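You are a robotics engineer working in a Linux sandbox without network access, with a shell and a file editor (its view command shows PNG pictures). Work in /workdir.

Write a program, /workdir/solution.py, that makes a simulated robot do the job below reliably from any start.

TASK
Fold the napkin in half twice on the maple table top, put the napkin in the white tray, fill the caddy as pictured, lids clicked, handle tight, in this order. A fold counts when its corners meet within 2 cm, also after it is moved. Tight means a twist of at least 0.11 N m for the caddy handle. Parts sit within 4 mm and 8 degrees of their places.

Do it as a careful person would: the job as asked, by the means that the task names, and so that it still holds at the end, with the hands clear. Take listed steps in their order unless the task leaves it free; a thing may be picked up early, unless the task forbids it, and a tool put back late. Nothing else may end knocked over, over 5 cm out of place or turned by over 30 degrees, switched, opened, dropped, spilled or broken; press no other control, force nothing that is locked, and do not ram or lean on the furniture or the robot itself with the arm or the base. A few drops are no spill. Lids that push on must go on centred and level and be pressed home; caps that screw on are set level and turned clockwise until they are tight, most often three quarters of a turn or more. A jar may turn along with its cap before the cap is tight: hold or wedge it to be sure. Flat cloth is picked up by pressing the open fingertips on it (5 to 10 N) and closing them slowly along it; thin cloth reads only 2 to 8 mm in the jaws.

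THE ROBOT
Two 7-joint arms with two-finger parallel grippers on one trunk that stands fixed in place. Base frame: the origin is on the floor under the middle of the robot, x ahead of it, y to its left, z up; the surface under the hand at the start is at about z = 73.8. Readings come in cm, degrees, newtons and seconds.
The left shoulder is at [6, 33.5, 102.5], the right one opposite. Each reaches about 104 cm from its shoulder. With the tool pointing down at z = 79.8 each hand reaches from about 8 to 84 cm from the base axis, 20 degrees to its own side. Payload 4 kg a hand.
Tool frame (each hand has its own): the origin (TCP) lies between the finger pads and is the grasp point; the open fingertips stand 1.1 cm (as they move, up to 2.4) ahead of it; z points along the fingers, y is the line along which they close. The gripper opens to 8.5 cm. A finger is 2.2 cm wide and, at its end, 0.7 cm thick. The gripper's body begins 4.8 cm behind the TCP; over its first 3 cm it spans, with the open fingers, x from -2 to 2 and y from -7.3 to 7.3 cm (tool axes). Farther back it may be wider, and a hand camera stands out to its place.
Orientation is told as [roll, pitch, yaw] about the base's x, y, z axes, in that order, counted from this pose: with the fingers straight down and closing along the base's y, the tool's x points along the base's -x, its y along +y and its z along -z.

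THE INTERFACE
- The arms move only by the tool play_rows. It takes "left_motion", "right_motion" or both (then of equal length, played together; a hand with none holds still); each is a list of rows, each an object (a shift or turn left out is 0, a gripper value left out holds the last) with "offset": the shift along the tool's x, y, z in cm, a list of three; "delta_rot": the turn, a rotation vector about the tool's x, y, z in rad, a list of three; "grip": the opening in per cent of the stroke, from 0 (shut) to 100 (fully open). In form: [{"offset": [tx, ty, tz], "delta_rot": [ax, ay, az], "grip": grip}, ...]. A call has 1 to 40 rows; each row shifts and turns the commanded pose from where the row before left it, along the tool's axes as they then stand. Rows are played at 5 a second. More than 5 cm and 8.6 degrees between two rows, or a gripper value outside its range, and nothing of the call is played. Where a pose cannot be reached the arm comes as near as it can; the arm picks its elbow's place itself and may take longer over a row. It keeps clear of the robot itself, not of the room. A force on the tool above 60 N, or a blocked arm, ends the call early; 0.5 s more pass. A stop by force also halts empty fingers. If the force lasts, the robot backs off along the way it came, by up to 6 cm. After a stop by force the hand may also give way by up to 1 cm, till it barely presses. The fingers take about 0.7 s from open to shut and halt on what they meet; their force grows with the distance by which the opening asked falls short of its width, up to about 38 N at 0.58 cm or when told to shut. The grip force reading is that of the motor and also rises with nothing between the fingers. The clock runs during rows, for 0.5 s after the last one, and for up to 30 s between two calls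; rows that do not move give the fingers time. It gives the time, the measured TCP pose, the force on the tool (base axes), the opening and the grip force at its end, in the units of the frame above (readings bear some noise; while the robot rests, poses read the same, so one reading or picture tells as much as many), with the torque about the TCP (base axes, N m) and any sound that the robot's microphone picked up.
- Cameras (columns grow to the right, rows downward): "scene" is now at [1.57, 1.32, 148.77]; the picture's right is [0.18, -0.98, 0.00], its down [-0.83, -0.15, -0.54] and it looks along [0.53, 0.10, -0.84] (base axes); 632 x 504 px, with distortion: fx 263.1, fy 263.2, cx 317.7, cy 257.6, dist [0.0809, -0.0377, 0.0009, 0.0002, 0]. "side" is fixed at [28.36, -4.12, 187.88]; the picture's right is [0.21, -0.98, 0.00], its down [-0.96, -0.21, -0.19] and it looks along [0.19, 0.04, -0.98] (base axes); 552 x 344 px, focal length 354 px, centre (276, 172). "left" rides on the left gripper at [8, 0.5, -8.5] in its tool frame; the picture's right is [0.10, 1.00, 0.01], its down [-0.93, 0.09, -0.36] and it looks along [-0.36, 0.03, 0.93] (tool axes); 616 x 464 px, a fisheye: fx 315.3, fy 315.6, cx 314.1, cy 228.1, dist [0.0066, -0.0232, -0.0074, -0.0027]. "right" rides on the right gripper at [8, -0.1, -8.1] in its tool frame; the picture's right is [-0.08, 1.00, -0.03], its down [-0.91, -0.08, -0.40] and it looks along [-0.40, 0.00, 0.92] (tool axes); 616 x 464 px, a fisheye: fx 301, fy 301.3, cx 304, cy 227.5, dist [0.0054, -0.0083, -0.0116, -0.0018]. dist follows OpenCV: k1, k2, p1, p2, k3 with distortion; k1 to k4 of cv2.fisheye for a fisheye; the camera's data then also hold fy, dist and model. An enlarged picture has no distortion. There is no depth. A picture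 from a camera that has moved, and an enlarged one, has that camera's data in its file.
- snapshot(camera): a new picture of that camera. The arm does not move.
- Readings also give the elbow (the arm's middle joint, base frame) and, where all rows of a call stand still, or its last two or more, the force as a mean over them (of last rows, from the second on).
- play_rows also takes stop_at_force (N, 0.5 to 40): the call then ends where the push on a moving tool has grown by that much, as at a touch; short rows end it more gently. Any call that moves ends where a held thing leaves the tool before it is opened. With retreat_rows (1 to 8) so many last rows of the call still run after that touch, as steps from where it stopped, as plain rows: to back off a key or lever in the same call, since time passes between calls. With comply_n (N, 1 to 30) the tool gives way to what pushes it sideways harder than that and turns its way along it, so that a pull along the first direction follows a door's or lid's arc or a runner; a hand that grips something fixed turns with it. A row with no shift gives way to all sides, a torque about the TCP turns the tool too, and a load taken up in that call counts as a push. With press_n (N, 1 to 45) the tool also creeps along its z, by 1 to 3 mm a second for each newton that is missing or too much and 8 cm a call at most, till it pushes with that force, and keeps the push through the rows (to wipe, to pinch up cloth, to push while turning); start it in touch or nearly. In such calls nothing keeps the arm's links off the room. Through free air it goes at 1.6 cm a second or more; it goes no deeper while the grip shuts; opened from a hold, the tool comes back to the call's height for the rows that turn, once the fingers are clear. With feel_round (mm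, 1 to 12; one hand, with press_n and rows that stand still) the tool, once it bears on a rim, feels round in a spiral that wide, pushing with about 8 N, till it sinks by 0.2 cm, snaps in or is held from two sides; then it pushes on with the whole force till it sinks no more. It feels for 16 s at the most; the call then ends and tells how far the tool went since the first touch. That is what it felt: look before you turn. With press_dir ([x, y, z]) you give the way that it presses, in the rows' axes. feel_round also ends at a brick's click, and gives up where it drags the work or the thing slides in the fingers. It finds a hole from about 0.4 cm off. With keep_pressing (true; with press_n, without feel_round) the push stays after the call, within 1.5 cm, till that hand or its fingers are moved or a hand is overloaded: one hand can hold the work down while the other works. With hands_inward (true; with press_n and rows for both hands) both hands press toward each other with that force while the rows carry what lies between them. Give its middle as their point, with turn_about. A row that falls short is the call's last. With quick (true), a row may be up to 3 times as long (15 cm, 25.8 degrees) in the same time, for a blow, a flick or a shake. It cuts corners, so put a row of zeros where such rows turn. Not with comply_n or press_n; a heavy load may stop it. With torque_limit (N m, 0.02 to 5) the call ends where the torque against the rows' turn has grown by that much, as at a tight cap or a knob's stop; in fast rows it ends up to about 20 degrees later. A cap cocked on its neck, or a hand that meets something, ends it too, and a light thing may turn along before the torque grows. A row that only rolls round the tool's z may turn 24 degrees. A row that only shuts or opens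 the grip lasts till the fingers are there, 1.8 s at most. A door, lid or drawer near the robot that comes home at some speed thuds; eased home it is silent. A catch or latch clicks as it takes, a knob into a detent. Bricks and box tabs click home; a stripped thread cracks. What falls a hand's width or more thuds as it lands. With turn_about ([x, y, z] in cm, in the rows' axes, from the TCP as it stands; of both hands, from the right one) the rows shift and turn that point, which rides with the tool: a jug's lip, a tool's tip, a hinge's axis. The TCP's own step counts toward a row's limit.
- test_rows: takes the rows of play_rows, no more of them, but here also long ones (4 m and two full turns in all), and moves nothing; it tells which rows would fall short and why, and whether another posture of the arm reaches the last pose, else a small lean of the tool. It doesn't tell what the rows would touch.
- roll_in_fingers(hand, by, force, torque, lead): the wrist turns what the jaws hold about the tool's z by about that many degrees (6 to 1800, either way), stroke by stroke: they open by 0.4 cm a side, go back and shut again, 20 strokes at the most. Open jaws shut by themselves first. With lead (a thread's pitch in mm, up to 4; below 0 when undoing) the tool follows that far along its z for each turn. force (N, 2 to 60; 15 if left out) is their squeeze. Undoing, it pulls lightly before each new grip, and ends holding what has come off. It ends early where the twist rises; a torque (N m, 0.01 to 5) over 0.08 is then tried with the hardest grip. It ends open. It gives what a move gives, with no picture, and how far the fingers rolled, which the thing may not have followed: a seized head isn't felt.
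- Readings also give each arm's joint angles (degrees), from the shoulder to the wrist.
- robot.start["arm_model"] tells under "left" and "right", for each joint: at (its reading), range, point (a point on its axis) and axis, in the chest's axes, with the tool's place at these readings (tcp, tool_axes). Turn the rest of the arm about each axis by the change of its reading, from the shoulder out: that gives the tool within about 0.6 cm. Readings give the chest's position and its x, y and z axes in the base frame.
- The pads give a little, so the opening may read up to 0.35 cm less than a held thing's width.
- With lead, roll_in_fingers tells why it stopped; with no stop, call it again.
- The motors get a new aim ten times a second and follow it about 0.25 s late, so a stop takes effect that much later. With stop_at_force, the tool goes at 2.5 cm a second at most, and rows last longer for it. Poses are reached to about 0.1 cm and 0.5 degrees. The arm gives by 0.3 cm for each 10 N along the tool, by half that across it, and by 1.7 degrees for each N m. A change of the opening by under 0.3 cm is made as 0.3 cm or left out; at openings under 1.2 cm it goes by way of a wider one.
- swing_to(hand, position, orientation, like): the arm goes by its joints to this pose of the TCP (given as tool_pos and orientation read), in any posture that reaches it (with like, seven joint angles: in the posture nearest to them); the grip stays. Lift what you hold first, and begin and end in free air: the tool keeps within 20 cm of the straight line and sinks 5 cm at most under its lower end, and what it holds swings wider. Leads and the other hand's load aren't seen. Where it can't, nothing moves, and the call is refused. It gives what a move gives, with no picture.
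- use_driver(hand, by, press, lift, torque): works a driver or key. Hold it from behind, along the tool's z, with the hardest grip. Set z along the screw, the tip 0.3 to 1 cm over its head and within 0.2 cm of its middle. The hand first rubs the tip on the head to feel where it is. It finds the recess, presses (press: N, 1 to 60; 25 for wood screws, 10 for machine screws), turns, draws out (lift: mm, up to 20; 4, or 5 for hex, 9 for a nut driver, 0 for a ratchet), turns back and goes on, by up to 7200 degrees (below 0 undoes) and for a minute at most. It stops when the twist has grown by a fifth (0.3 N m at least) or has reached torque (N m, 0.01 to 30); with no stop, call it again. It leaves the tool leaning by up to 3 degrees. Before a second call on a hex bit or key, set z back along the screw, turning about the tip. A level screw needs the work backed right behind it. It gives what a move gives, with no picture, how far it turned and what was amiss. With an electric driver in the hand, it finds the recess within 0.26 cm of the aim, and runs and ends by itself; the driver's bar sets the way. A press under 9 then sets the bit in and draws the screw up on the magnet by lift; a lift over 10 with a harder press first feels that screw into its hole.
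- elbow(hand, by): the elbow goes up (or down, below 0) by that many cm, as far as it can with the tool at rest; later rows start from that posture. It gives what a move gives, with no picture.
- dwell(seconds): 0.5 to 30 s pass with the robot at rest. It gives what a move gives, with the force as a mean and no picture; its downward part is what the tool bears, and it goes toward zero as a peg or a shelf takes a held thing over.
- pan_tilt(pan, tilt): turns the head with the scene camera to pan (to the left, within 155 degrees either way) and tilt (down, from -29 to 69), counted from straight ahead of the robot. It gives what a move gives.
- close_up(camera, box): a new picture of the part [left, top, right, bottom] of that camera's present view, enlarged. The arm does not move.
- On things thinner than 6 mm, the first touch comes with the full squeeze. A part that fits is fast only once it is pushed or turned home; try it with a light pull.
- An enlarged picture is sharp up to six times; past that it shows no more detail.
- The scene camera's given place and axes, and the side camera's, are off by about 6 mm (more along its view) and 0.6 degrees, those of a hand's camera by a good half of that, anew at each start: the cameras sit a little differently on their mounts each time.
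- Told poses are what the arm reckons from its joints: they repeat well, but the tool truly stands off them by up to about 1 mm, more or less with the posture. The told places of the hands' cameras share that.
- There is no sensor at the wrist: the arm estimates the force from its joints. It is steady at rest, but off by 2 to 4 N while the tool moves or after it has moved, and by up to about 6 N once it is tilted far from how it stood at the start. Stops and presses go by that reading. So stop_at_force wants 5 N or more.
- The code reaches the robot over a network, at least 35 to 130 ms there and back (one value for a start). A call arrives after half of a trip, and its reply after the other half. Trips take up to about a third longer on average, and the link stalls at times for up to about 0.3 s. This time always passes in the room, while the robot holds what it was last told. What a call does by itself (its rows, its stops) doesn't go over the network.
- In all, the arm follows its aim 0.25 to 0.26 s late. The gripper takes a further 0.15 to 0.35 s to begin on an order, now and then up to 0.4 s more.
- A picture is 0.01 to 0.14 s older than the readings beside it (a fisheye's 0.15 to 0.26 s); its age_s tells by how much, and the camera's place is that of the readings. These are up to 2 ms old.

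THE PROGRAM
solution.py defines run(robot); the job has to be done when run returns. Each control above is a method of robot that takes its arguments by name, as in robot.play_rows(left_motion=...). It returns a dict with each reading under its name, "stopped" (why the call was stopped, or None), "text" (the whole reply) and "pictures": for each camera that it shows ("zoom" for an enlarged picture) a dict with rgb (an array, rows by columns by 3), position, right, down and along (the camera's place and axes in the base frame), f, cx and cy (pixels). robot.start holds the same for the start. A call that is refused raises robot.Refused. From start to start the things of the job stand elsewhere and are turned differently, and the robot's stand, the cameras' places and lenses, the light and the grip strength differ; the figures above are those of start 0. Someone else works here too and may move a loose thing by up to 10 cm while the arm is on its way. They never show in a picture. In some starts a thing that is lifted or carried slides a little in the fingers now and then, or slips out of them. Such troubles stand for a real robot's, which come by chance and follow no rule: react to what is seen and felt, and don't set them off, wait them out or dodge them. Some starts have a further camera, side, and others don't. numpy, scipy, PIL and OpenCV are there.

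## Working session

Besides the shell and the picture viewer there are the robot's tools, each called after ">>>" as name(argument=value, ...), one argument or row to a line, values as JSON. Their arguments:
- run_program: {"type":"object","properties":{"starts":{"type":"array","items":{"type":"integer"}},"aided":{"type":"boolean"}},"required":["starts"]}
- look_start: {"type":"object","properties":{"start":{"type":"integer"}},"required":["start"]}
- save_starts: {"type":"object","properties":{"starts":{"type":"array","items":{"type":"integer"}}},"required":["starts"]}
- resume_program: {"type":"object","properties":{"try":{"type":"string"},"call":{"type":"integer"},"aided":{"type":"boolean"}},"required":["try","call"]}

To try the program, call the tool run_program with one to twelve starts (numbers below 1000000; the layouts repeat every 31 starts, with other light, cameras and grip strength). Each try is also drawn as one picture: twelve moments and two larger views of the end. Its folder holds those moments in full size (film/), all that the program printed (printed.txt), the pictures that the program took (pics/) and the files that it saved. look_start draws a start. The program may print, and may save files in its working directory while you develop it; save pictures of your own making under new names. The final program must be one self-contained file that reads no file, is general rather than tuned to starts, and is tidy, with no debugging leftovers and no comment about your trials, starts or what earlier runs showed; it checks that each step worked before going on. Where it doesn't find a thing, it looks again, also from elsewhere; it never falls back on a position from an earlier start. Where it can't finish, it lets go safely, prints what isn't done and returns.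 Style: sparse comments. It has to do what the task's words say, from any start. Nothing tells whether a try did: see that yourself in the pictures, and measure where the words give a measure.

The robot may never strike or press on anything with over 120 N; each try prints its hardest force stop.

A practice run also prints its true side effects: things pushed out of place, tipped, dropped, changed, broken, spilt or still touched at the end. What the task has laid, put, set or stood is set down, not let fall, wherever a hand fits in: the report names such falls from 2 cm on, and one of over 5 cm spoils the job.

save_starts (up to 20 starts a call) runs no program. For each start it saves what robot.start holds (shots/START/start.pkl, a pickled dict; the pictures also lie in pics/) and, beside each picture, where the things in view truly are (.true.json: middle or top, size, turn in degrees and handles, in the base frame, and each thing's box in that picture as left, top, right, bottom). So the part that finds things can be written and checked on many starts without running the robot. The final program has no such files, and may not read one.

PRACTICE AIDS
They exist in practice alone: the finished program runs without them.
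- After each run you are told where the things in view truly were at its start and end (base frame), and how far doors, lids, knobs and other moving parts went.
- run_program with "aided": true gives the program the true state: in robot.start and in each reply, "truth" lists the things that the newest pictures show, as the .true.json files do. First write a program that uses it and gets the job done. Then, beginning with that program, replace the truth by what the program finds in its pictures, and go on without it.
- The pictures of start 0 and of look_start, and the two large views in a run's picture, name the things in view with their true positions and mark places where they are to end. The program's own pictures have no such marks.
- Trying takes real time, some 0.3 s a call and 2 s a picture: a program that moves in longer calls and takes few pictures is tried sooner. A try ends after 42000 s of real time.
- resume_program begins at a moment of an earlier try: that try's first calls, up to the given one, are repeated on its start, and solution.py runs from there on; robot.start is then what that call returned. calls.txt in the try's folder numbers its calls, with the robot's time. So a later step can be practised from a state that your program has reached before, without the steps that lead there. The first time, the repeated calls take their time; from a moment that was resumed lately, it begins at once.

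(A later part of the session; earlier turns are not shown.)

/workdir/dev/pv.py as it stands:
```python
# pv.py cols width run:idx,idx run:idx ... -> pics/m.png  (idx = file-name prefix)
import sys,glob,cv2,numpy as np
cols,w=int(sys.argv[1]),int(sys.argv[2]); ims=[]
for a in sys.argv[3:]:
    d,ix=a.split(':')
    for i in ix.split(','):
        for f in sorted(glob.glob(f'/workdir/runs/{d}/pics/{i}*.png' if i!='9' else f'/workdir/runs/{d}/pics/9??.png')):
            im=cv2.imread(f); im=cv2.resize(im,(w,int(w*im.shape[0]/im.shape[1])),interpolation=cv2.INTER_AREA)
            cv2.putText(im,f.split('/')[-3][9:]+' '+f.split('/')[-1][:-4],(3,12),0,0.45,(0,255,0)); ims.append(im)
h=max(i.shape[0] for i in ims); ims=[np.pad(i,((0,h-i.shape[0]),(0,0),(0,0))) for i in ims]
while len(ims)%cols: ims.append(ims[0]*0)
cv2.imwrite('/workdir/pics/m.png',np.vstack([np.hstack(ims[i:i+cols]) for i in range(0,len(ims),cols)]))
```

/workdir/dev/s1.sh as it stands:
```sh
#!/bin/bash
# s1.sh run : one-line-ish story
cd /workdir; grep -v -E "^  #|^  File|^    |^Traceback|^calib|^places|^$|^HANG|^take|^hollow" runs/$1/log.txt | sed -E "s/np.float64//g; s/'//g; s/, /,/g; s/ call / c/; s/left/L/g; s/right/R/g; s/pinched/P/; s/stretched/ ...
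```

```bash
cd /workdir && cat src/a_geom.py src/b_robot.py
```

```text
"""Fold the napkin twice, lay it in the tray, then assemble the sprinkle caddy."""
import collections
import contextlib
import copy
import functools
import itertools
import re

import cv2
import numpy as np
from scipy import ndimage, optimize
from scipy.spatial.transform import Rotation

UP = np.array([0., 0., 1.])
TOOL_DOWN = np.diag([-1., 1., -1.])


class Trouble(Exception):
    """A step did not work out."""


def norm(v):
    return float(np.linalg.norm(v))


def unit(v):
    return np.asarray(v, float) / max(norm(v), 1e-9)


def wrap(angle, period=360.):
    return (angle + period / 2) % period - period / 2


def heading(v):
    return float(np.degrees(np.arctan2(v[1], v[0])))


def way(angle):
    return np.array([np.cos(np.radians(angle)), np.sin(np.radians(angle))])


def spun(offset, yaw):
    return offset[0] * way(yaw) + offset[1] * way(yaw + 90)


def perp(v):
    return np.array([-v[1], v[0]])


def at(xy, z):
    return np.array([xy[0], xy[1], z], float)


def turn(axis, angle):
    return Rotation.from_rotvec(unit(axis) * np.radians(angle)).as_matrix()


def rotvec(R):
    return Rotation.from_matrix(R).as_rotvec()


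def angle_between(Ra, Rb):
    return float(np.degrees(norm(rotvec(Ra.T @ Rb))))


def tool(yaw, lean=(0., 0.)):
    """Tool axes: turned by yaw, then the fingers swung from straight down toward lean (degrees)."""
    swing = Rotation.from_rotvec(np.radians(lean) @ [[0, -1, 0], [1, 0, 0]])
    return (swing * Rotation.from_rotvec(np.multiply.outer(np.radians(yaw), UP))).as_matrix() @ TOOL_DOWN


def yaw_and_lean(R):
    lean = unit(R[:2, 2]) * np.degrees(np.arccos(np.clip(-R[2, 2], -1, 1)))
    upright = turn([lean[1], -lean[0], 0.], -norm(lean)) @ R
    return heading(-upright[:, 0]), lean


def tip_reach(gap):
    """How far the fingertips stand ahead of the TCP at this opening."""
    return float(np.interp(gap, [0, 2.1, 3.2, 4.2, 5.3, 6.4, 8.5], [2.35, 2.34, 2.28, 2.18, 1.98, 1.71, 1.05]))


class View:
    """A picture with its camera model."""

    def __init__(self, picture):
        self.rgb = np.ascontiguousarray(picture['rgb'])
        self.eye = np.array(picture['position'], float)
        u, _, vt = np.linalg.svd(np.array([picture['right'], picture['down'], picture['along']], float))
        self.axes = u @ vt
        self.focal = np.array([picture['f'], picture.get('fy', picture['f'])], float)
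        self.centre = np.array([picture['cx'], picture['cy']], float) - 0.5
        self.model = picture.get('model')
        self.dist = picture.get('dist')
        self.size = np.array(self.rgb.shape[1::-1])
        self.white = self.wood = 0j

    def remounted(self, error, frame):
        """The same picture from a camera shifted (cm) and turned (degrees) along the rows of frame."""
        view = copy.copy(self)
        view.eye = self.eye + error[:3] @ frame
        view.axes = self.axes @ Rotation.from_rotvec(np.radians(error[3:]) @ frame).as_matrix().T
        return view

    def _bend(self, theta):
        return theta * (1 + sum(k * theta ** (2 * i + 2) for i, k in enumerate(self.dist)))

    def project(self, points):
        c = (np.asarray(points, float) - self.eye) @ self.axes.T
        if self.model == 'fisheye':
            r = np.maximum(np.hypot(c[..., 0], c[..., 1]), 1e-9)
            theta = np.arctan2(r, c[..., 2])
            xy = c[..., :2] * (np.where(theta < 1.05, self._bend(theta), 9.) / r)[..., None]
        else:
            xy = c[..., :2] / np.maximum(c[..., 2:], 1e-3)
            if self.dist is not None:
                k1, k2, p1, p2, k3 = self.dist
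                x, y = xy[..., 0], xy[..., 1]
                r2 = np.minimum(x * x + y * y, 2.4)
                gain = 1 + k1 * r2 + k2 * r2 ** 2 + k3 * r2 ** 3
                xy = np.stack([x * gain + 2 * p1 * x * y + p2 * (r2 + 2 * x * x),
                               y * gain + p1 * (r2 + 2 * y * y) + 2 * p2 * x * y], -1)
        return xy * self.focal + self.centre

    def rays(self, pixels):
        xy = (np.asarray(pixels, float) - self.centre) / self.focal
        if self.model == 'fisheye':
            r = np.maximum(np.linalg.norm(xy, axis=-1, keepdims=True), 1e-9)
            table = np.linspace(0, 1.15, 300)
            xy = xy / r * np.tan(np.interp(r, self._bend(table), table))
        elif self.dist is not None:
            xy = cv2.undistortPoints(xy.reshape(-1, 1, 2), np.eye(3), np.array(self.dist, float)).reshape(xy.shape)
        d = np.concatenate([xy, np.ones_like(xy[..., :1])], -1) @ self.axes
        return d / np.linalg.norm(d, axis=-1, keepdims=True)

    def on_plane(self, pixels, z):
        d = self.rays(pixels)
        return self.eye[:2] + d[..., :2] * (z - self.eye[2]) / np.minimum(d[..., 2:], -1e-3)

    def sees(self, points, margin=0):
        px = self.project(points)
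        return np.all((px >= margin) & (px <= self.size - 1 - margin), axis=-1)

    def sample(self, points):
        """The picture's values at an array of points; zero outside the picture."""
        px = np.clip(self.project(points), -9, 9999).astype(np.float32)
        flat = px.ndim == 2
        px = px[None] if flat else px
        values = cv2.remap(self.rgb, px[..., 0], px[..., 1], cv2.INTER_LINEAR)
        return values[0] if flat else values


class Plan:
    """A square raster of the table seen from above: columns run along x, rows along y."""

    def __init__(self, middle, half, cell):
        self.cell = cell
        self.n = int(round(2 * half / cell)) + 1
        self.origin = np.asarray(middle, float)[:2] - half
        steps = np.arange(self.n) * cell
        self.xy = np.stack(np.meshgrid(steps, steps), -1) + self.origin

    def points(self, z):
        return np.dstack([self.xy, np.broadcast_to(z, self.xy.shape[:2])])

    def to_xy(self, cells):
        return np.asarray(cells, float) * self.cell + self.origin

    def to_cells(self, xy):
        return (np.asarray(xy, float)[..., :2] - self.origin) / self.cell

    def read(self, raster, xy, outside=0.):
        cells = self.to_cells(xy)
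        flat = cells.reshape(-1, 2)
        values = ndimage.map_coordinates(np.asarray(raster, np.float32), flat.T[::-1], order=1, cval=outside)
        return values.reshape(cells.shape[:-1])

    def disc(self, radius):
        k = 2 * max(1, int(round(radius / self.cell))) + 1
        return cv2.getStructuringElement(cv2.MORPH_ELLIPSE, (k, k))


STROKE = 8.5
UPPER_ARM, FOREARM, WRIST = 42.1, 31.5, 30.95
STRETCH = 72.


class Arm:
    """Readings and kinematics of one arm."""

    def __init__(self, bot, name, model):
        self.bot, self.name = bot, name
        self.side = 1 if name == 'left' else -1
        pivots = np.array(model['point']) + bot.state['chest position']
        self.shoulder = at(pivots[0], pivots[1][2])

    def reading(self, key):
        return np.array(self.bot.state[f'{self.name}_{key}'], float)

    pos = property(lambda self: self.reading('tool_pos'))
    joints = property(lambda self: self.reading('joint angles'))
    force = property(lambda self: self.reading('force'))
    gap = property(lambda self: float(self.reading('finger_gap')))
    tip = property(lambda self: self.pos + self.axes[:, 2] * tip_reach(self.gap))
    other = property(lambda self: self.bot.right if self.side > 0 else self.bot.left)

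    @property
    def axes(self):
        return Rotation.from_euler('xyz', self.reading('orientation'), degrees=True).as_matrix() @ TOOL_DOWN

    def stretch(self, pos, R):
        return norm(pos - WRIST * R[:, 2] - self.shoulder)

    def bearing(self, pos, R=TOOL_DOWN):
        return heading(at(pos, 0) - WRIST * R[:, 2] - self.shoulder)

    def roll_of(self, pos, R):
        """The wrist's roll at a pose, roughly; its stops lie near +-175 degrees."""
        return wrap(yaw_and_lean(R)[0] - self.bearing(pos, R) - self.side * 174)

    def strain(self, pos, axes, yaws):
        """How awkward each of many poses is for the arm."""
        wrists = pos - WRIST * axes[..., 2] - self.shoulder
        stretch = np.linalg.norm(wrists, axis=-1)
        bearing = np.arctan2(wrists[..., 1], wrists[..., 0])
        roll = np.abs(wrap(yaws - np.degrees(bearing) - self.side * 174))
        crook = np.arccos(np.clip((stretch ** 2 + FOREARM ** 2 - UPPER_ARM ** 2) / (2 * stretch * FOREARM), -1, 1))
        slope = np.arcsin(wrists[..., 2] / stretch) - crook
        forearm = np.stack([np.cos(slope) * np.cos(bearing), np.cos(slope) * np.sin(bearing), np.sin(slope)], -1)
        bend = np.degrees(np.arccos(np.clip((forearm * axes[..., 2]).sum(-1), -1, 1)))
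        return (5 * np.maximum(0, stretch - 70) + 60 * np.maximum(0, stretch - STRETCH)
                + 6 * np.maximum(0, 32 - stretch) + 60 * np.maximum(0, 26 - stretch)
                + 2 * np.maximum(0, roll - 130) + 0.03 * roll + 6 * np.maximum(0, bend - 108))

    def within_reach(self, pos, R):
        """The nearest pose on the same level that the arm reaches."""
        wrist = pos - WRIST * R[:, 2] - self.shoulder
        far = norm(wrist[:2])
        return pos - at(unit(wrist[:2]) * max(0., far - np.sqrt(STRETCH ** 2 - wrist[2] ** 2)), 0)

    def path(self, pos, R=None, start=None, speed=4.5, rows=None):
        """Poses on a straight line, the wrist rolling the way round that its stops allow."""
        p0, R0 = start or (self.pos, self.axes)
        pos, R = np.asarray(pos, float), R0 if R is None else R
        (yaw0, lean0), (yaw1, lean1) = yaw_and_lean(R0), yaw_and_lean(R)
        roll0 = self.roll_of(p0, R0)
        if angle_between(R0, self.axes) < 20:
            roll0 += 360 * round((-self.side * self.joints[6] - roll0) / 360)
        swung = wrap(self.bearing(pos, R) - self.bearing(p0, R0))
        sweep = wrap(yaw1 - yaw0)
        roll1 = roll0 + sweep - swung
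        if abs(roll1) > 180 and abs(sweep) > 2:
            sweep -= 360 * np.sign(roll1)
        swing = norm(lean1 - lean0)
        least = int(np.ceil(max(1, norm(pos - p0) / speed, np.hypot(abs(sweep) + 0.4 * swing, swing) / 8)))
        n = max(least, rows or 0)
        return [(p0 + (pos - p0) * s, tool(yaw0 + sweep * s, lean0 + (lean1 - lean0) * s))
                for s in np.arange(1, n + 1) / n]

    def rows(self, poses, gaps=None):
        p0, R0 = self.pos, self.axes
        rows = []
        for i, (p, R) in enumerate(poses):
            rows.append({'offset': (R0.T @ (p - p0)).tolist(), 'delta_rot': rotvec(R0.T @ R).tolist()})
            if gaps is not None:
                rows[-1]['grip'] = float(np.clip(100 * np.broadcast_to(gaps, len(poses))[i] / STROKE, 0, 100))
            p0, R0 = p, R
        return rows

    def play(self, rows, **options):
        return self.bot.play({self: rows}, **options)

    def move(self, pos, R=None, gap=None, speed=4.5, settle=0, **options):
        poses = self.path(pos, R, speed=speed)
        return self.play(self.rows(poses + poses[-1:] * settle, gap), **options)

    def shift(self, by, **options):
        return self.move(self.pos + by, **options)

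    def grip(self, gap):
        return self.play([{'grip': float(np.clip(100 * gap / STROKE, 0, 100))}])

    def raise_elbow(self):
        if abs(self.joints[2]) > 12:
            with contextlib.suppress(Trouble):
                self.bot.call('elbow', hand=self.name, by=25)

    def swing(self, pos, R):
        """Go to a pose by the joints, into the posture with the elbow up."""
        angles = Rotation.from_matrix(R @ TOOL_DOWN).as_euler('xyz', degrees=True)
        posture = [-self.side * self.bearing(pos, R), 30, 0, 70, 0, 80, -self.side * self.roll_of(pos, R)]
        self.bot.call('swing_to', hand=self.name, position=pos.tolist(), orientation=angles.tolist(), like=posture)


class Bot:
    """The robot's controls with its latest readings."""

    def __init__(self, robot):
        self.robot = robot
        self.state = dict(robot.start)
        self.left, self.right = self.arms = [Arm(self, n, robot.start['arm_model'][n]) for n in ('left', 'right')]
        self.views = {name: View(p) for name, p in robot.start['pictures'].items()}
        self.mounts = {a.name: (a.axes.T @ (self.views[a.name].eye - a.pos), self.views[a.name].axes @ a.axes)
                       for a in self.arms}
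        self.errors = {camera: np.zeros(6) for camera in self.views}
        self.whites = {camera: 0j for camera in self.views}
        self.wood = 0j
        self.clicks = 0

    def call(self, control, **arguments):
        try:
            reply = getattr(self.robot, control)(**arguments)
        except self.robot.Refused as refusal:
            raise Trouble(f'the robot refused a move: {refusal}') from refusal
        self.state.update(reply)
        self.clicks += bool(re.search(r'heard.*(snap|click)', reply.get('text') or ''))
        return reply

    def play(self, motions, **options):
        """Play rows of one or both arms; gives why they were stopped, or None."""
        count = max(len(rows) for rows in motions.values())
        for first in range(0, count, 40):
            parts = {f'{arm.name}_motion': (rows + [{}] * (count - len(rows)))[first:first + 40]
                     for arm, rows in motions.items()}
            stopped = self.call('play_rows', **parts, **options)['stopped']
            if stopped:
                return stopped
        return None

    def move_both(self, goals, speed=4.5, gap=None, **options):
        n = max(len(arm.path(*goal, speed=speed)) for arm, goal in goals.items())
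        return self.play({arm: arm.rows(arm.path(*goal, rows=n), gap) for arm, goal in goals.items()}, **options)

    def wait(self, seconds):
        self.call('dwell', seconds=seconds)

    def look(self, camera):
        self.views[camera] = View(self.call('snapshot', camera=camera)['pictures'][camera])
        return self.corrected(camera, self.views[camera])

    def corrected(self, camera, view):
        view = view.remounted(self.errors[camera], self.lens(camera).axes)
        view.white, view.wood = self.whites[camera], self.wood
        return view

    def lens(self, camera):
        """The camera's present geometry as told, without taking a picture."""
        view = copy.copy(self.views[camera])
        if camera in self.mounts:
            arm = getattr(self, camera)
            view.eye, view.axes = arm.pos + arm.axes @ self.mounts[camera][0], self.mounts[camera][1] @ arm.axes.T
        return view

    def enlarge(self, camera, middle, share):
        size = self.views[camera].size
        half = size * share / 2
        middle = np.clip(middle, half, size - half)
        box = [int(round(v)) for v in (*(middle - half), *(middle + half))]
        return self.corrected(camera, View(self.call('close_up', camera=camera, box=box)['pictures']['zoom']))

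    def zoom(self, camera, point, radius):
        lens = self.lens(camera)
        offset = np.asarray(point) - lens.eye
        depth = norm(offset) if camera in self.mounts else (offset @ lens.axes[2]) ** 2 / norm(offset)
        share = np.clip(2 * lens.focal[0] * np.arctan(radius / depth) / lens.size[1], 1 / 6, 0.9)
        return self.enlarge(camera, lens.project(point), share)

    def panorama(self):
        whole, share = self.look('scene'), 0.27
        middles = np.array(list(itertools.product((-1.5, -0.5, 0.5, 1.5), (0.5, -0.5)))) * 0.88 * share * whole.size
        return stitch(whole, [self.enlarge('scene', whole.centre + middle, share) for middle in middles])
```

```bash
cd /workdir && ls runs | grep ^083 && for s in 29 10 17; do echo == $s; dev/s1.sh 083_start$s 90 | cut -c1-2600; done; python3 dev/pv.py 6 260 083_start29:900,901,902,903,904,905 083_start10:900,901,902,903,904,905,906,907,908,909,910,911 083_start17:900,901,902,903,904,905
```

```text
083_start10
083_start17
083_start19
083_start22
083_start23
083_start29
== 29
CHECK z -0.03 9 [0.06 0.14 0.09 0.07 0.05 0.08 0.21 0.14 0.09]|N0 c23 0.21|lane 43.55713906605132|strays {yellow shaker: 0,pink shaker: 0,pink lid: 0,yellow lid: 0}|strays {yellow shaker: 0,pink lid: 0,yellow lid: 0}|strays {yellow shaker: 0,yellow lid: 0}|strays {yellow lid: 0}|P 1 [(R,[27.1,35.3],0.6)]|N1 c75 0.18|P 1 [(L,[13.0,41.7],0.48)]|str 24.0 -> 31.0 pull 0.1 1|N2 c87 0.44|P 1 [(R,[5.6,41.0],0.6)]|str 23.7 -> 27.5 pull 2.7 1|N3 c104 0.81|N4 c106 0.84|N5 c120 0.85|creases [-66,-66]|P 6 [(L,[15.3,56.6],0.48),(R,[14.5,32.7],0.56)]|str 23.2 -> 25.5 pull 1.0 8|N6 c152 0.52 -2.1,67.0,-1.2 3.2,35.1,0.0 4.7,34.0,0.0 -1.9,64.8,-0.4 near [2.3 1.8 1.8 2.3|packet [[-3.1,66.7],[3.1,33.6]] [ 33.62  16.34 535.43]|P 1 [(L,[12.9,65.3],0.16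)]|N7 c160 0.21|N8 c174 0.22|P 0 [(R,[19.6,41.9],0.24)]|N9 c182 0.18|P 0 [(L,[13.8,47.7],0.2)]|str 24.0 -> 30.9 pull 0.1 1|N10 c194 0.45|P 1 [(R,[6.2,46.4],0.68)]|str 19.8 -> 27.8 pull 2.4 1|N11 c213 0.56|N12 c215 0.55|P 1 [(L,[4.9,38.9],0.6)]|str 24.4 -> 27.4 pull 2.0 1|N13 c231 0.67|N14 c233 0.66|N15 c235 0.67|P 19 [(R,[4.3,54.5],0.16)]|str 23.6 -> 27.0 pull 2.7 1|N16 c254 0.76|N17 c256 0.76|N18 c258 0.75|P 2 [(L,[4.3,34.0],0.56)]|str 24.5 -> 27.4 pull 1.5 1|N19 c274 0.75|N20 c276 0.76|N21 c278 0.75|N22 c292 0.77|P 13 [(L,[4.4,55.1],0.52),(R,[32.1,54.5],0.36)]|str 27.8 -> 29.1 pull 2.4 1|N23 c305 0.78|N24 c307 0.76|N25 c309 0.77|N26 c327 0.81|NAPKIN FAILED the napkin does not lie folded in the tray|
== 10
CHECK z 0.02 9 [0.08 0.1  0.08 0.1  0.09 0.13 0.15 0.11 0.18]|N0 c23 0.23|lane 46.6687004210225|strays {purple shaker: 0}|P 3 [(R,[32.4,40.7],0.72)]|N1 c42 0.25|N2 c44 0.19|P 16 [(L,[9.3,46.8],0.49)]|str 24.0 -> 30.9 pull 0.0 1|N3 c57 0.33|P 0 [(R,[9.4,46.1],0.2)]|str 19.2 -> 27.6 pull 2.2 1|N4 c74 0.27|P 62 [(L,[8.3,38.6],0.59)]|carried [(R,1.8,7),(L,1.0,3)]|str 14.8 -> 16.8 pull 14.8 1|N5 c95 0.16|N6 c109 0.24|P 2 [(R,[18.2,48.2],0.16)]|N7 c117 0.24|P 15 [(L,[5.6,48.9],0.88)]|str 24.0 -> 31.1 pull 0.1 1|N8 c129 0.33|P 0 [(R,[6.3,47.9],0.65)]|str 20.4 -> 26.4 pull 2.4 1|N9 c146 0.69|N10 c148 0.69|N11 c162 0.78|P 19 [(L,[8.8,60.1],0.56),(R,[8.4,32.2],0.56)]|str 26.9 -> 30.5 pull 4.0 1|N12 c175 0.78|N13 c177 0.78|P 19 [(L,[6.0,60.2],0.68)]|str 33.4 -> 33.1 pull 0.0 0|N14 c192 0.38|P 0 [(R,[5.8,44.5],0.52)]|str 23.8 -> 30.9 pull 1.4 1|N15 c208 0.55|P 18 [(L,[4.6,39.5],0.49)]|str 19.0 -> 24.7 pull 4.5 1|N16 c225 0.62|N17 c227 0.62|P 1 [(R,[4.8,49.0],0.79)]|str 23.8 -> 30.7 pull 1.6 1|N18 c243 0.56|P 16 [(L,[10.3,56.5],0.43)]|str 25.1 -> 30.9 pull 0.6 1|N19 c259 0.4|N20 c273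 0.43|NAPKIN FAILED the napkin does not lie folded in the tray|
== 17
CHECK z 0.00 9 [0.05 0.08 0.15 0.17 0.21 0.19 0.17 0.13 0.07]|N0 c23 0.24|lane 40.77328268673574|strays {purple shaker: 1,pink shaker: 1,purple lid: 0}|strays {purple shaker: 1,pink shaker: 1}|strays {purple shaker: 0}|P 4 [(R,[34.8,40.0],0.21)]|N1 c64 0.29|P 2 [(L,[7.9,42.2],0.65)]|str 24.0 -> 31.0 pull -0.5 1|N2 c76 0.39|P 3 [(R,[6.3,44.2],0.21)]|str 19.2 -> 24.9 pull 1.7 1|N3 c92 0.69|N4 c106 0.72|creases [-66,-60]|P 6 [(L,[22.6,48.9],0.51),(R,[17.2,28.1],0.15)]|slipped [L]|PRINT 116 the napkin slipped out of the fingers; looking again|N5 c130 0.62|P 6 [(L,[13.6,55.4],0.55),(R,[6.9,26.1],0.21)]|str 29.4 -> 31.0 pull -0.3 6|N6 c147 0.85|N7 c161 0.89|creases [-73,-69]|P 5 [(L,[14.5,52.3],0.15),(R,[14.5,29.0],0.65)]|str 22.7 -> 24.0 pull 1.1 4|N8 c189 0.5 2.4,55.0,0.4 -3.3,23.6,-0.2 -2.0,21.7,-0.7 1.9,53.9,-0.0 near [1.2 2.4 2.4 1.2|packet [[2.1,55.4],[-3.8,22.3]] [ 33.65  16.72 551.23]|P 1 [(R,[14.6,51.9],0.55)]|N9 c197 0.22|P 2 [(L,[11.8,39.9],0.21)]|str 24.0 -> 30.8 pull 0.2 1|N10 c209 0.31|P 1 [(R,[13.2,31.4],0.61)]|str 24.7 -> 30.5 pull 4.2 1|N11 c226 0.46|N12 c228 0.46|P 1 [(L,[5.8,37.8],0.68)]|str 21.3 -> 26.5 pull 1.6 1|N13 c244 0.73|N14 c246 0.72|N15 c248 0.71|P 5 [(R,[4.7,51.5],0.55)]|str 23.7 -> 26.8 pull 2.4 1|N16 c265 0.72|N17 c267 0.74|N18 c269 0.73|P 33 [(L,[4.6,27.7],0.32)]|str 21.4 -> 25.9 pull 2.8 1|N19 c286 0.71|N20 c288 0.71|N21 c304 0.71|NAPKIN FAILED the napkin does not lie folded in the tray|
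```

View /workdir/pics/m.png

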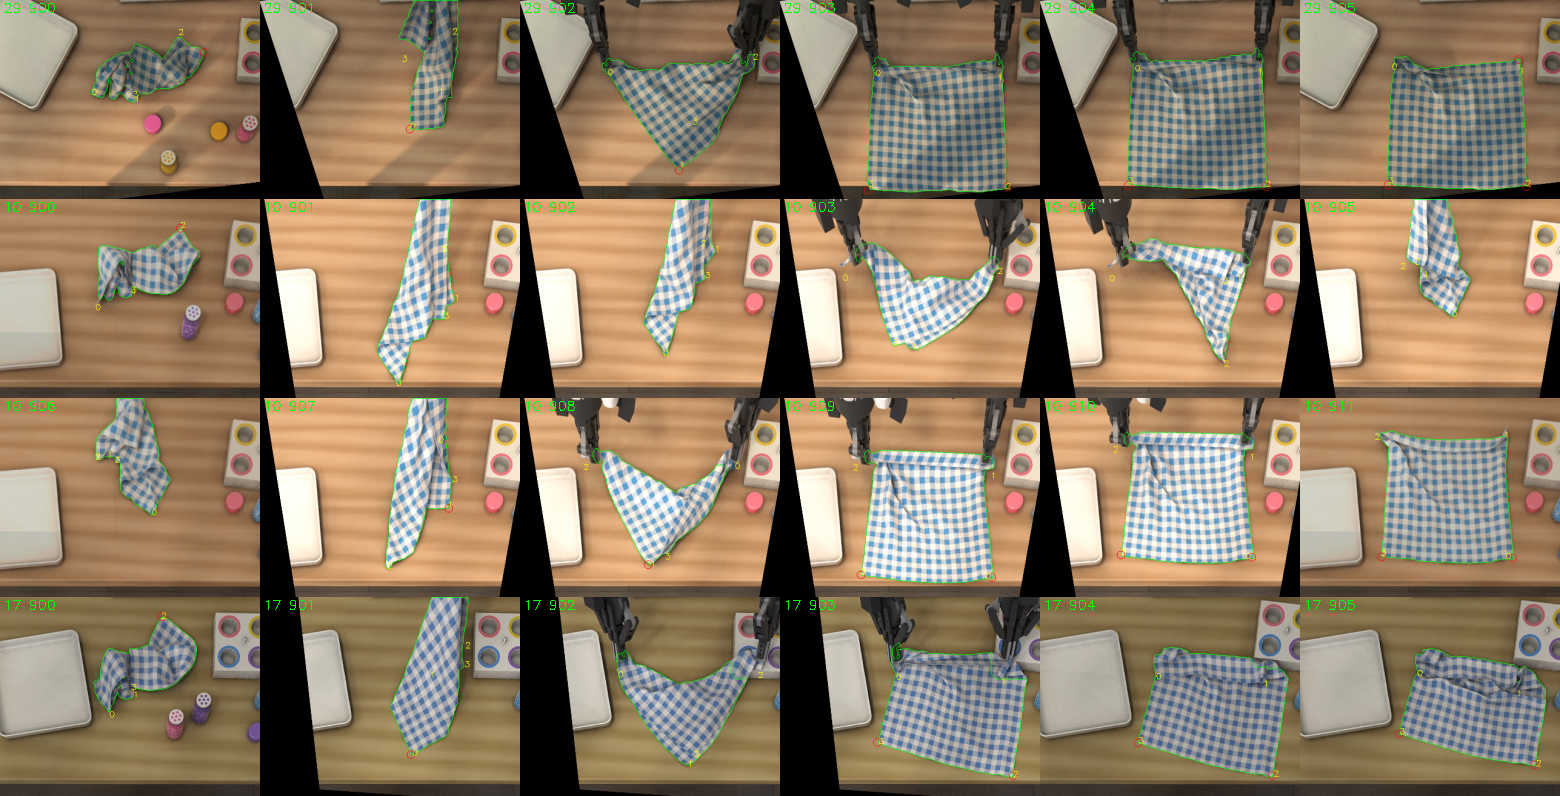

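```bash
cd /workdir; grep -h "^places" runs/08[03]*/log.txt | head; grep -n "CADDY_HEIGHT\b.*=\|TRAY_HEIGHT.*=" src/*.py | head -3
```

```text
places 41.50843599362605 [150. 148. 151. 140.  88.  52.  51.  50.  49.  52.  56.  62.  65.  60.  62.  68.  74.  81.  79. 174. 325. 282. 322. 479. 439. 348.]
places 41.50673361622246 [39. 39. 40. 40. 41. 41. 42. 42. 43. 43. 44. 44. 45.]
places 41.5173066565976 [39. 39. 40. 40. 41. 41. 42. 42. 43. 43. 44. 44. 45.]
places 40.69177761152682 [176. 182. 177. 135.  88. 182. 263. 265. 240. 250. 281. 269. 236. 150. 154. 146. 146. 139.  95.  72.  69. 111. 164. 186. 267. 311.]
places 40.691742870973556 [176. 182. 177. 135.  88. 182. 263. 265. 240. 250. 281. 269. 236. 150. 154. 146. 146. 139.  95.  72.  69. 111. 164. 186. 266. 311.]
places 43.5573157050958 [316. 274. 205. 133.  93.  87.  81.  75.  68.  62.  60.  61.  63. 462. 399. 387. 389. 380. 361. 332. 296. 289. 327. 298. 306. 295.]
src/d_find.py:5:CADDY_HALF, CADDY_HEIGHT = 6.5, 2.4
src/d_find.py:6:TRAY_HALF, TRAY_HEIGHT = 10.75, 2.
```

```bash
cd /workdir && python3 dev/pv.py 4 390 083_start10:911,912,913,917 083_start29:913,916,919,922 083_start17:907,913,916,921
```

```text
(no output)
```

View /workdir/pics/m.png

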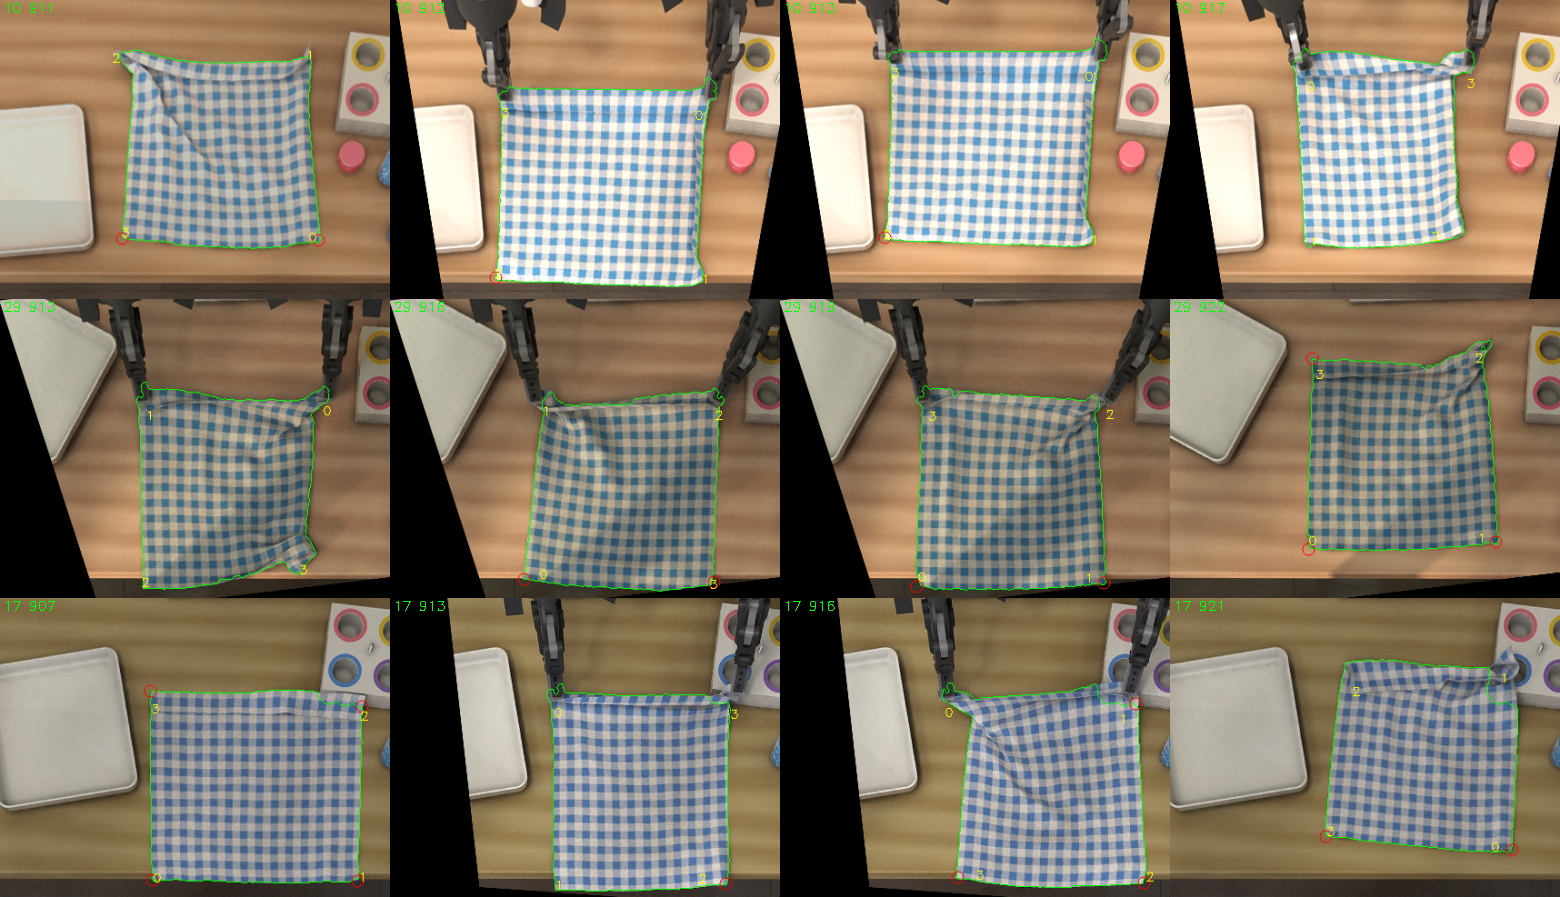

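```bash
cd /workdir && cp -r src src_v7 && grep -E "^  (half|down|opened)|^NAP|^tips|^stretched" runs/098*/log.txt | cut -c1-200; echo; dev/s1.sh 083_start22 110 | cut -c1-1500; echo; dev/s1.sh 083_start23 110 | cut -c1-900; echo; dev/s1.sh 083_start19 110 | cut -c1-900; sed -n '/^class Picker/,$p' src/f_parts.py
```

```text
NAP 10 call 136 0.89
stretched 29.5 -> 31.3 pull 1.3 6
  half -0.5,59.4,-3.2 -2.3,27.5,-1.3 22.8,27.1,3.1 22.2,60.0,3.5 g 0.2 0.2 call 153
  down -0.2,59.7,-4.6 -0.5,28.0,-4.6 -0.6,27.5,0.1 -1.2,59.8,-0.1 g 0.2 0.2 call 155
tips [[0.6, 59.2], [0.6, 27.9]] [-10, -10]
  opened 0.0,59.9,-4.6 -0.3,28.2,-4.7 -1.1,27.5,-2.8 -1.3,59.8,-2.9 g 4.0 3.96 call 158
NAP 11 call 161 0.41 0.0,59.9,-4.6 -0.1,28.2,-4.7 -1.1,27.6,-3.3 -1.1,59.5,-4.1 near [1.3 1.9 1.9 1.3] spread 32.3
NAP 12 call 168 0.52 -0.6,59.7,0.0 -1.0,28.6,0.0 0.1,27.9,0.0 -0.0,59.2,0.1 near [0.8 1.4 1.4 0.8] spread 31.8

CHECK z 0.04 9 [0.11 0.05 0.06 0.11 0.02 0.11 0.13 0.06 0.11]|N0 c23 0.19|lane 44.5375639498007|strays {purple lid: 0,yellow lid: 0}|strays {yellow lid: 0}|P 1 [(L,[26.1,43.6],0.31)]|N1 c53 0.1|N2 c67 0.16 36.6,45.9,0.1 31.4,48.7,0.3 25.9,49.0,0.1 32.6,51.8,5.0 near [5.9 5.5 5.5 5.7] spread 11.1|P 0 [(L,[28.3,50.2],0.36)]|N3 c75 0.11|N4 c89 0.17 30.6,43.6,0.2 32.9,46.7,0.4 33.0,53.8,0.1 33.2,50.6,3.9 near [3.9 3.9 5.  5. ] spread 10.5|P 1 [(L,[30.5,53.7],0.57)]|N5 c97 0.1 25.3,45.3,5.4 30.1,44.9,6.0 30.1,49.4,21.2 31.6,49.0,25.4 near [4.9 4.9 4.5 4.5] spread 21.3|N6 c111 0.17 25.8,43.1,0.4 29.9,44.1,0.1 33.4,49.9,0.1 33.1,48.6,4.2 near [4.3 4.3 4.3 4.3] spread 10.2|P 1 [(L,[30.8,52.1],0.68)]|N7 c119 0.11|N8 c133 0.16|P 2 [(L,[36.5,52.3],0.0)]|N9 c153 0.16|P 0 [(L,[36.8,42.7],0.16)]|slipped [L]|PRINT 162 the napkin slipped out of the fingers; looking again|N10 c171 0.16|P 2 [(L,[36.5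,52.3],0.0)]|N11 c191 0.16|P 0 [(L,[36.8,42.7],0.0)]|N12 c210 0.16|P 2 [(L,[38.4,46.0],0.0)]|N13 c229 0.16|P 2 [(L,[32.0,52.5],0.39)]|N14 c237 0.1|N15 c251 0.15|P 2 [(L,[24.2,49.3],0.21)]|N16 c259 0.12|N17 c273 0.17|P 3 [(L,[23.3,46.8],0.31)]|N18 c281 0.29|P 63 [(R,[8.1,42.2],0.6)]|str 24.0 -> 31.0 pull -0.1 1|N19 c293 0.47|P 0 [(L,[5.8,44.9],0.52)]|str 21.9 -> 28.1 pull 1.1 1|N20 c309 0.57|N21 c311 0.56|P 63 [(R,[5.7,48.9],0.21)]|carried [(L,0.0,0),(R,1.9,1)]|str 21.7 -> 25.9 pull 2.5 1|N22 c328 0.71|N23 c330 0.7|P 2 [(L,[4.8,43.3],0.23)]|str 24.1 -> 30.9 pull 0.4 1|N24 c346 0.51|P 63 [(R,[7.9,44.

CHECK z 0.10 9 [0.06 0.06 0.12 0.07 0.11 0.06 0.07 0.04 0.09]|N0 c23 0.22|lane 45.43308556522325|strays {purple shaker: 7,purple lid: 5}|PRINT 97 the purple lid is not where it was seen; trying again|PRINT 182 the purple lid is not where it was seen; trying again|PRINT 267 the purple lid is not where it was seen; trying again|PRINT 352 the purple lid is not where it was seen; trying again|PRINT 437 the purple lid is not where it was seen; trying again|PRINT 522 the purple lid is not where it was seen; looking again|N1 c532 0.22|NAPKIN FAILED the napkin does not lie folded in the tray|

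CHECK z 0.01 8 [0.04 0.03 0.11 0.1  0.08 0.1  0.02 0.01]|N0 c23 0.22|lane 45.000610695199946|strays {wooden handle: 3}|P 7 [(L,[22.0,55.0],0.32)]|N1 c41 0.1|N2 c56 0.17|strays {purple lid: 0}|P 15 [(R,[22.0,33.5],1.04)]|PRINT 75 the napkin is not to be seen; looking again|NAPKIN FAILED the napkin is not to be seen|
class Picker:
    """Picks up, rights and sets down the small parts."""

    def __init__(self, site):
        self.site, self.bot, self.arm = site, site.bot, site.arm
        self.name = self.offset = self.grip_axes = self.grip_yaw = None

    def grips(self, name, part, tilts=TILTS, skip=(), facing=0.):
        """For each tilt, the best way to hold a part from above."""
        grasp, lying = GRASPS[name[0]], bool(KINDS[name[0]].length)
        if lying:
            yaws, leans = tilted(part.yaw + facing + np.repeat([0, -20, 20], 3), tilts)
            leans += (way(yaws + 90) * np.resize([0, -14, 14], len(yaws))).T
        else:
            yaws, leans = tilted(ALL_ROUND, tilts)
        rise = np.abs(tool(yaws, leans)[:, 2]) @ [1.1, grasp.gap / 2, grasp.back]
        points = at(part.xy, self.site.level(part.foot + grasp.tips)) + np.outer(rise, UP)
        stances = self.site.stances(self.arm, points, tip_reach(grasp.width) - grasp.back, yaws, leans, grasp.gap,
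                                    (name, *skip))
        askew = np.abs(wrap(yaws - part.yaw, 180)) * lying
        stances = [stance._replace(cost=stance.cost + more) for stance, more in zip(stances, askew)]
        each = len(stances) // len(tilts)
        return [min(stances[i:i + each], key=lambda stance: stance.cost) for i in range(0, len(stances), each)]

    def chooser(self, name, goal, skip=()):
        """Chooses the grip that suits both the part's place and its goal."""
        lying = bool(KINDS[name[0]].length)

        def choose(part):
            pairs = [pair for facing in (0, 180)[:1 + lying]
                     for pair in zip(self.grips(name, part, facing=facing), self.grips(name, goal, TILTS, skip, facing))]
            return min(pairs, key=lambda pair: pair[0].cost + (0.3 if lying else 1) * pair[1].cost)[0]
        return choose

    def hover(self, stance, gap=None, height=7.):
        """Go above a pose, higher where something is in the way, and take a picture."""
        site, arm, R = self.site, self.arm, stance.axes
        carried = ([self.name], self.load()) if self.name else ()
        for more in np.arange(0, 8, 1.5):
            pos = arm.within_reach(stance.pos + (height + more) * UP, R)
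            if site.clearance(pos[None], R[None], gap or arm.gap, *carried) > 0.8:
                break
        site.travel(arm, pos, R, gap, *carried)
        return self.bot.look(arm.name)

    def approach(self, name, choose):
        """Hover over a part and find it in the hand's picture; search for it and right it where need be."""
        site = self.site
        for _ in range(7):
            state = site.state_of(name) or self.search(name)
            if state != name:
                self.tip_over(state)
                continue
            view = self.hover(choose(site.parts[name]), GRASPS[name[0]].gap)
            known = site.parts.pop(name)
            seen = site.sight(view, name, known.xy, 2.5, known.foot)
            if not seen:
                site.refuted += [known.xy] * bool(KINDS[name[0]].length and known.score < 1)
            elif name[0] == 'lid' and is_hollow(view, seen.xy, site.level(LID_HEIGHT)):
                site.parts['upturned lid', name[1]] = seen
            else:
                return seen._replace(yaw=known.yaw + wrap(seen.yaw - known.yaw, 180) * bool(KINDS[name[0]].length))
        raise Trouble(f'the {title(name)} is not where it was seen')

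    def take(self, name, choose):
        """Grip a part in the way that choose gives for it."""
        self.site.parts[name] = self.approach(name, choose)
        self.grasp(name, choose)

    def grasp(self, name, choose):
        site, arm, grasp, seen = self.site, self.arm, GRASPS[name[0]], self.site.parts[name]
        _, pos, R = choose(seen)
        if angle_between(R, arm.axes) > 12:
            self.hover(Stance(0, pos, R))
        arm.move(pos + 4.5 * UP, R)
        if arm.move(pos, R, speed=0.5, settle=1, stop_at_force=8) and arm.pos[2] > pos[2] + 0.3:
            arm.shift(6 * UP)
            raise Trouble(f'the fingers met something on their way to the {title(name)}')
        arm.grip(0)
        if abs(arm.gap - grasp.width + 0.1) > 0.4:
            self.let_go(max(grasp.gap, arm.gap + 0.6))
            raise Trouble(f'the fingers missed the {title(name)}')
        if name[0] in FINDERS:
            seen = site.sight(self.bot.look(arm.name), name, seen.xy, 1., seen.foot) or seen
        self.offset = arm.axes.T @ (at(seen.xy, site.level(seen.foot + KINDS[name[0]].mark)) - arm.pos) * [1, 0, 1]
        self.name, self.grip_axes = name, arm.axes
        self.grip_yaw = seen.yaw + wrap(heading(arm.axes[:, 1]) + 90 - seen.yaw, 180)
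        del site.parts[name]

    def load(self):
        """The held part as balls in the tool frame."""
        kind = KINDS[self.name[0]]
        if kind.length:
            spots = [at(post, 0) for post in part_posts(self.name, Sighting(np.zeros(2), self.grip_yaw))]
        else:
            spots = [-UP * (kind.height - 1.2), -UP * 0.2]
        return [(*(self.offset + self.grip_axes.T @ spot), kind.radius + 0.2) for spot in spots]

    def placings(self, mark, spins=ALL_ROUND, skip=(), tip=np.eye(3)):
        """Ways to bring the held part's mark to a point, turned about the upright by each spin."""
        poses = [yaw_and_lean(turn(UP, spin) @ tip @ self.grip_axes) for spin in spins]
        yaws, leans = map(np.array, zip(*poses))
        return self.site.stances(self.arm, mark - tool(yaws, leans) @ self.offset, 0, yaws, leans,
                                 GRASPS[self.name[0]].width + 1, (self.name, *skip))

    def is_holding(self):
        return bool(self.name) and abs(self.arm.gap - GRASPS[self.name[0]].width + 0.1) < 0.6

    def check_hold(self):
        if not self.is_holding():
            raise Trouble(f'the {title(self.name)} slipped out of the fingers')

    def has_slid(self, view):
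        self.check_hold()
        mark = self.arm.pos + self.arm.axes @ self.offset
        seen = self.site.sight(view, self.name, mark[:2], 1.5, mark[2] - self.site.level(KINDS[self.name[0]].mark))
        log('slid', self.name, seen and (self.arm.axes[:2, :2].T @ (seen.xy - mark[:2]), round(seen.score, 2))) if not seen or norm(seen.xy - mark[:2]) > 0.1 else 0  # DEV
        return not seen or norm(seen.xy - mark[:2]) > 0.18

    def lower(self, stance, above=1.5, force=6):
        """Come down on a pose until the part bears; gives how high above the pose that was."""
        self.arm.move(stance.pos + above * UP, stance.axes, speed=2.5, settle=1)
        self.check_hold()
        self.arm.move(stance.pos - 0.5 * UP, stance.axes, speed=0.3, stop_at_force=force)
        return self.arm.pos[2] - stance.pos[2]

    def let_go(self, gap=None, rise=6.):
        arm = self.arm
        arm.grip(gap or GRASPS[self.name[0]].width + 1.1)
        arm.move(arm.within_reach(arm.pos + rise * UP, arm.axes), speed=2.5)
        self.name = None

    def set_down(self, xy, yaws):
        name, site, spins = self.name, self.site, np.subtract(yaws, self.grip_yaw)
        stances = self.placings(at(xy, site.level(KINDS[name[0]].mark)), spins)
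        best = np.argmin([stance.cost + 0.02 * abs(wrap(spin)) for stance, spin in zip(stances, spins)])
        site.travel(self.arm, stances[best].pos + 2 * UP, stances[best].axes, None, [name], self.load())
        self.lower(stances[best])
        site.parts[name] = Sighting(np.array(xy), yaws[best])
        self.let_go()

    def move(self, name, xy, yaws):
        self.take(name, self.chooser(name, Sighting(xy, yaws[0])))
        self.set_down(xy, yaws)

    def free_spot(self, name, wanted):
        """The place with the most room among those that wanted rates well, and the ways a part may face there."""
        site, lying = self.site, bool(KINDS[name[0]].length)
        spots = np.array([site.table.spot(depth, side) for depth in range(4, 42) for side in range(4, 60)])
        far = np.linalg.norm(spots - self.arm.shoulder[:2], axis=1)
        handy = 3 * site.bareness(spots, 3.) - 0.1 * np.maximum(0, 33 - far) - 0.6 * np.maximum(0, far - 68)
        options = []
        for yaw in site.table.yaw + np.arange(0, 180 if lying else 1, 30):
            ends = [(spots + (x, y), radius) for x, y, radius, _ in part_posts(name, Sighting(np.zeros(2), yaw))]
            room = np.min([np.minimum(site.room_at(xy, [name]) - radius, site.table.local(xy).min(1) - 3.5)
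                           for xy, radius in ends], axis=0)
            worth = np.minimum(room, 3.5) + 8 * np.minimum(room, 1) + np.min([wanted(xy) for xy, _ in ends], 0) + handy
            options.append((worth.max(), spots[worth.argmax()], yaw + np.arange(0, 360, 180 if lying else 10)))
        return max(options, key=lambda option: option[0])[1:]

    def side_grip(self, name, part):
        """The slanting grip with which a lying part can be tipped onto its foot."""
        point = at(part.xy, self.site.level(max(1.7, KINDS[name[0]].mark)))
        return self.site.stances(self.arm, point, 1.4, *tilted([part.yaw + 180], [-50]), GRASPS[name[0]].gap, [name])[0]

    def stage(self, name):
        """A clear place and direction for a part in which the side grip is easy."""
        site, options = self.site, []
        for depth, side in itertools.product(range(8, 34, 4), range(10, 60, 4)):
            xy = site.table.spot(depth, side)
            room, far = site.room_at(xy, [name]), max(0, norm(xy - self.arm.shoulder[:2]) - 58)
            for turned in range(-75, 76, 25) if room > 4.5 else ():
                part = Sighting(xy, self.arm.bearing(xy) + turned)
                cramp = 20 * max(0, 6 - room) - 2 * min(room, 11) - min(depth, 12)
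                options.append((self.side_grip(name, part).cost + cramp + far, part))
        if not options:
            raise Trouble(f'there is no room to right the {title(name)}')
        return min(options, key=lambda option: option[0])[1]

    def foot_is_ahead(self, name, part):
        """Look at the end that should be the foot; the handle's has the screw hole."""
        site = self.site
        point = at(part.xy + (7 if name == LYING_HANDLE else -6) * way(part.yaw), site.level(8.5))
        view = self.hover(site.stance(self.arm, point, 0, *tilted([part.yaw + 180], range(-20, 21, 5)), 6.), 6., 0)
        seen = site.sight(view, name, part.xy, 2.5)
        if not seen:
            raise Trouble(f'the {title(name)} is not where it was laid')
        if name == LYING_HANDLE:
            return has_hole(view, at(seen.xy + HANDLE_LENGTH / 2 * way(part.yaw), site.level(HANDLE_RADIUS)))
        return abs(wrap(seen.yaw - part.yaw)) < 90

    def lay_ready(self, name):
        site, stage = self.site, self.stage(name)
        for _ in range(3):
            self.move(name, stage.xy, [stage.yaw] if KINDS[name[0]].length else ALL_ROUND)
            site.parts[name] = stage
            if name[0].endswith('lid') or self.foot_is_ahead(name, stage):
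                return
            site.parts[name] = stage._replace(yaw=stage.yaw + 180)
        raise Trouble(f'the foot of the {title(name)} is not to be seen')

    def tip_over(self, name, is_ready=False):
        """Give a part a quarter turn toward the way it should stand."""
        site, arm, kind = self.site, self.arm, KINDS[name[0]]
        if not kind.tipped:
            raise Trouble(f'the {title(name)} does not lie as it seemed to')
        if not is_ready:
            self.lay_ready(name)
        (self.grasp if is_ready else self.take)(name, functools.partial(self.side_grip, name))
        xy = (arm.pos + arm.axes @ self.offset)[:2]
        upward = turn(at(way(self.grip_yaw + 90), 0), 90)
        spins = ALL_ROUND if kind.length else [0]
        stances = self.placings(at(xy, site.level(kind.length / 2 or kind.radius)), spins, tip=upward)
        stance = stances[np.argmin([stance.cost + 0.05 * abs(wrap(spin)) for stance, spin in zip(stances, spins)])]
        if arm.shift(4.5 * UP, speed=2) or arm.move(stance.pos + 2 * UP, stance.axes):
            raise Trouble(f'the {title(name)} slipped while it was tipped')
        self.lower(stance, force=5)
        arm.grip(max(4., GRASPS[name[0]].gap))
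        self.name, tipped = None, (kind.tipped, name[1])
        arm.move(arm.within_reach(arm.pos - 5 * arm.axes[:, 2] + 2 * UP, arm.axes), speed=1.5)
        site.parts[tipped] = Sighting(xy, self.grip_yaw)
        if tipped == HANDLE:
            site.stood_at = xy
        if KINDS[kind.tipped].tipped:
            self.tip_over(tipped, True)

    def search(self, name):
        """Look for a part with the head's camera, then with the hand's from several places."""
        site = self.site
        site.survey()
        site.add_fallen(site.scene, name, site.table.spot(28, 31), 33)
        for depth, side in ((26, 14), (10, 18), (30, 38), (12, 44)):
            if site.state_of(name):
                break
            point = at(site.table.spot(depth, side), site.level(24))
            view = self.hover(site.stance(self.arm, point, 0, *tilted(ALL_ROUND, TILTS), STROKE), STROKE, 0)
            site.add_sightings(view, point[:2], 22)
            site.add_fallen(view, name, point[:2], 22)
        if not site.state_of(name):
            site.refuted = []
            raise Trouble(f'the {title(name)} is not to be found')
        return site.state_of(name)

    def recover(self):
        """After a mishap: set down what is still held, or take stock again."""
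        self.bot.wait(1.)
        if self.name and self.arm.gap > 0.8:
            here = self.arm.pos[:2]
            self.set_down(*self.free_spot(self.name, lambda spots: -0.1 * np.linalg.norm(spots - here, axis=1)))
        else:
            self.name = None
            self.site.survey()

    def persist(self, step, *arguments, tries=6):
        for attempt in range(tries):
            try:
                if attempt:
                    self.recover()
                return step(*arguments)
            except Trouble as trouble:
                if attempt == tries - 1:
                    raise
                print(f'{trouble}; trying again')
```

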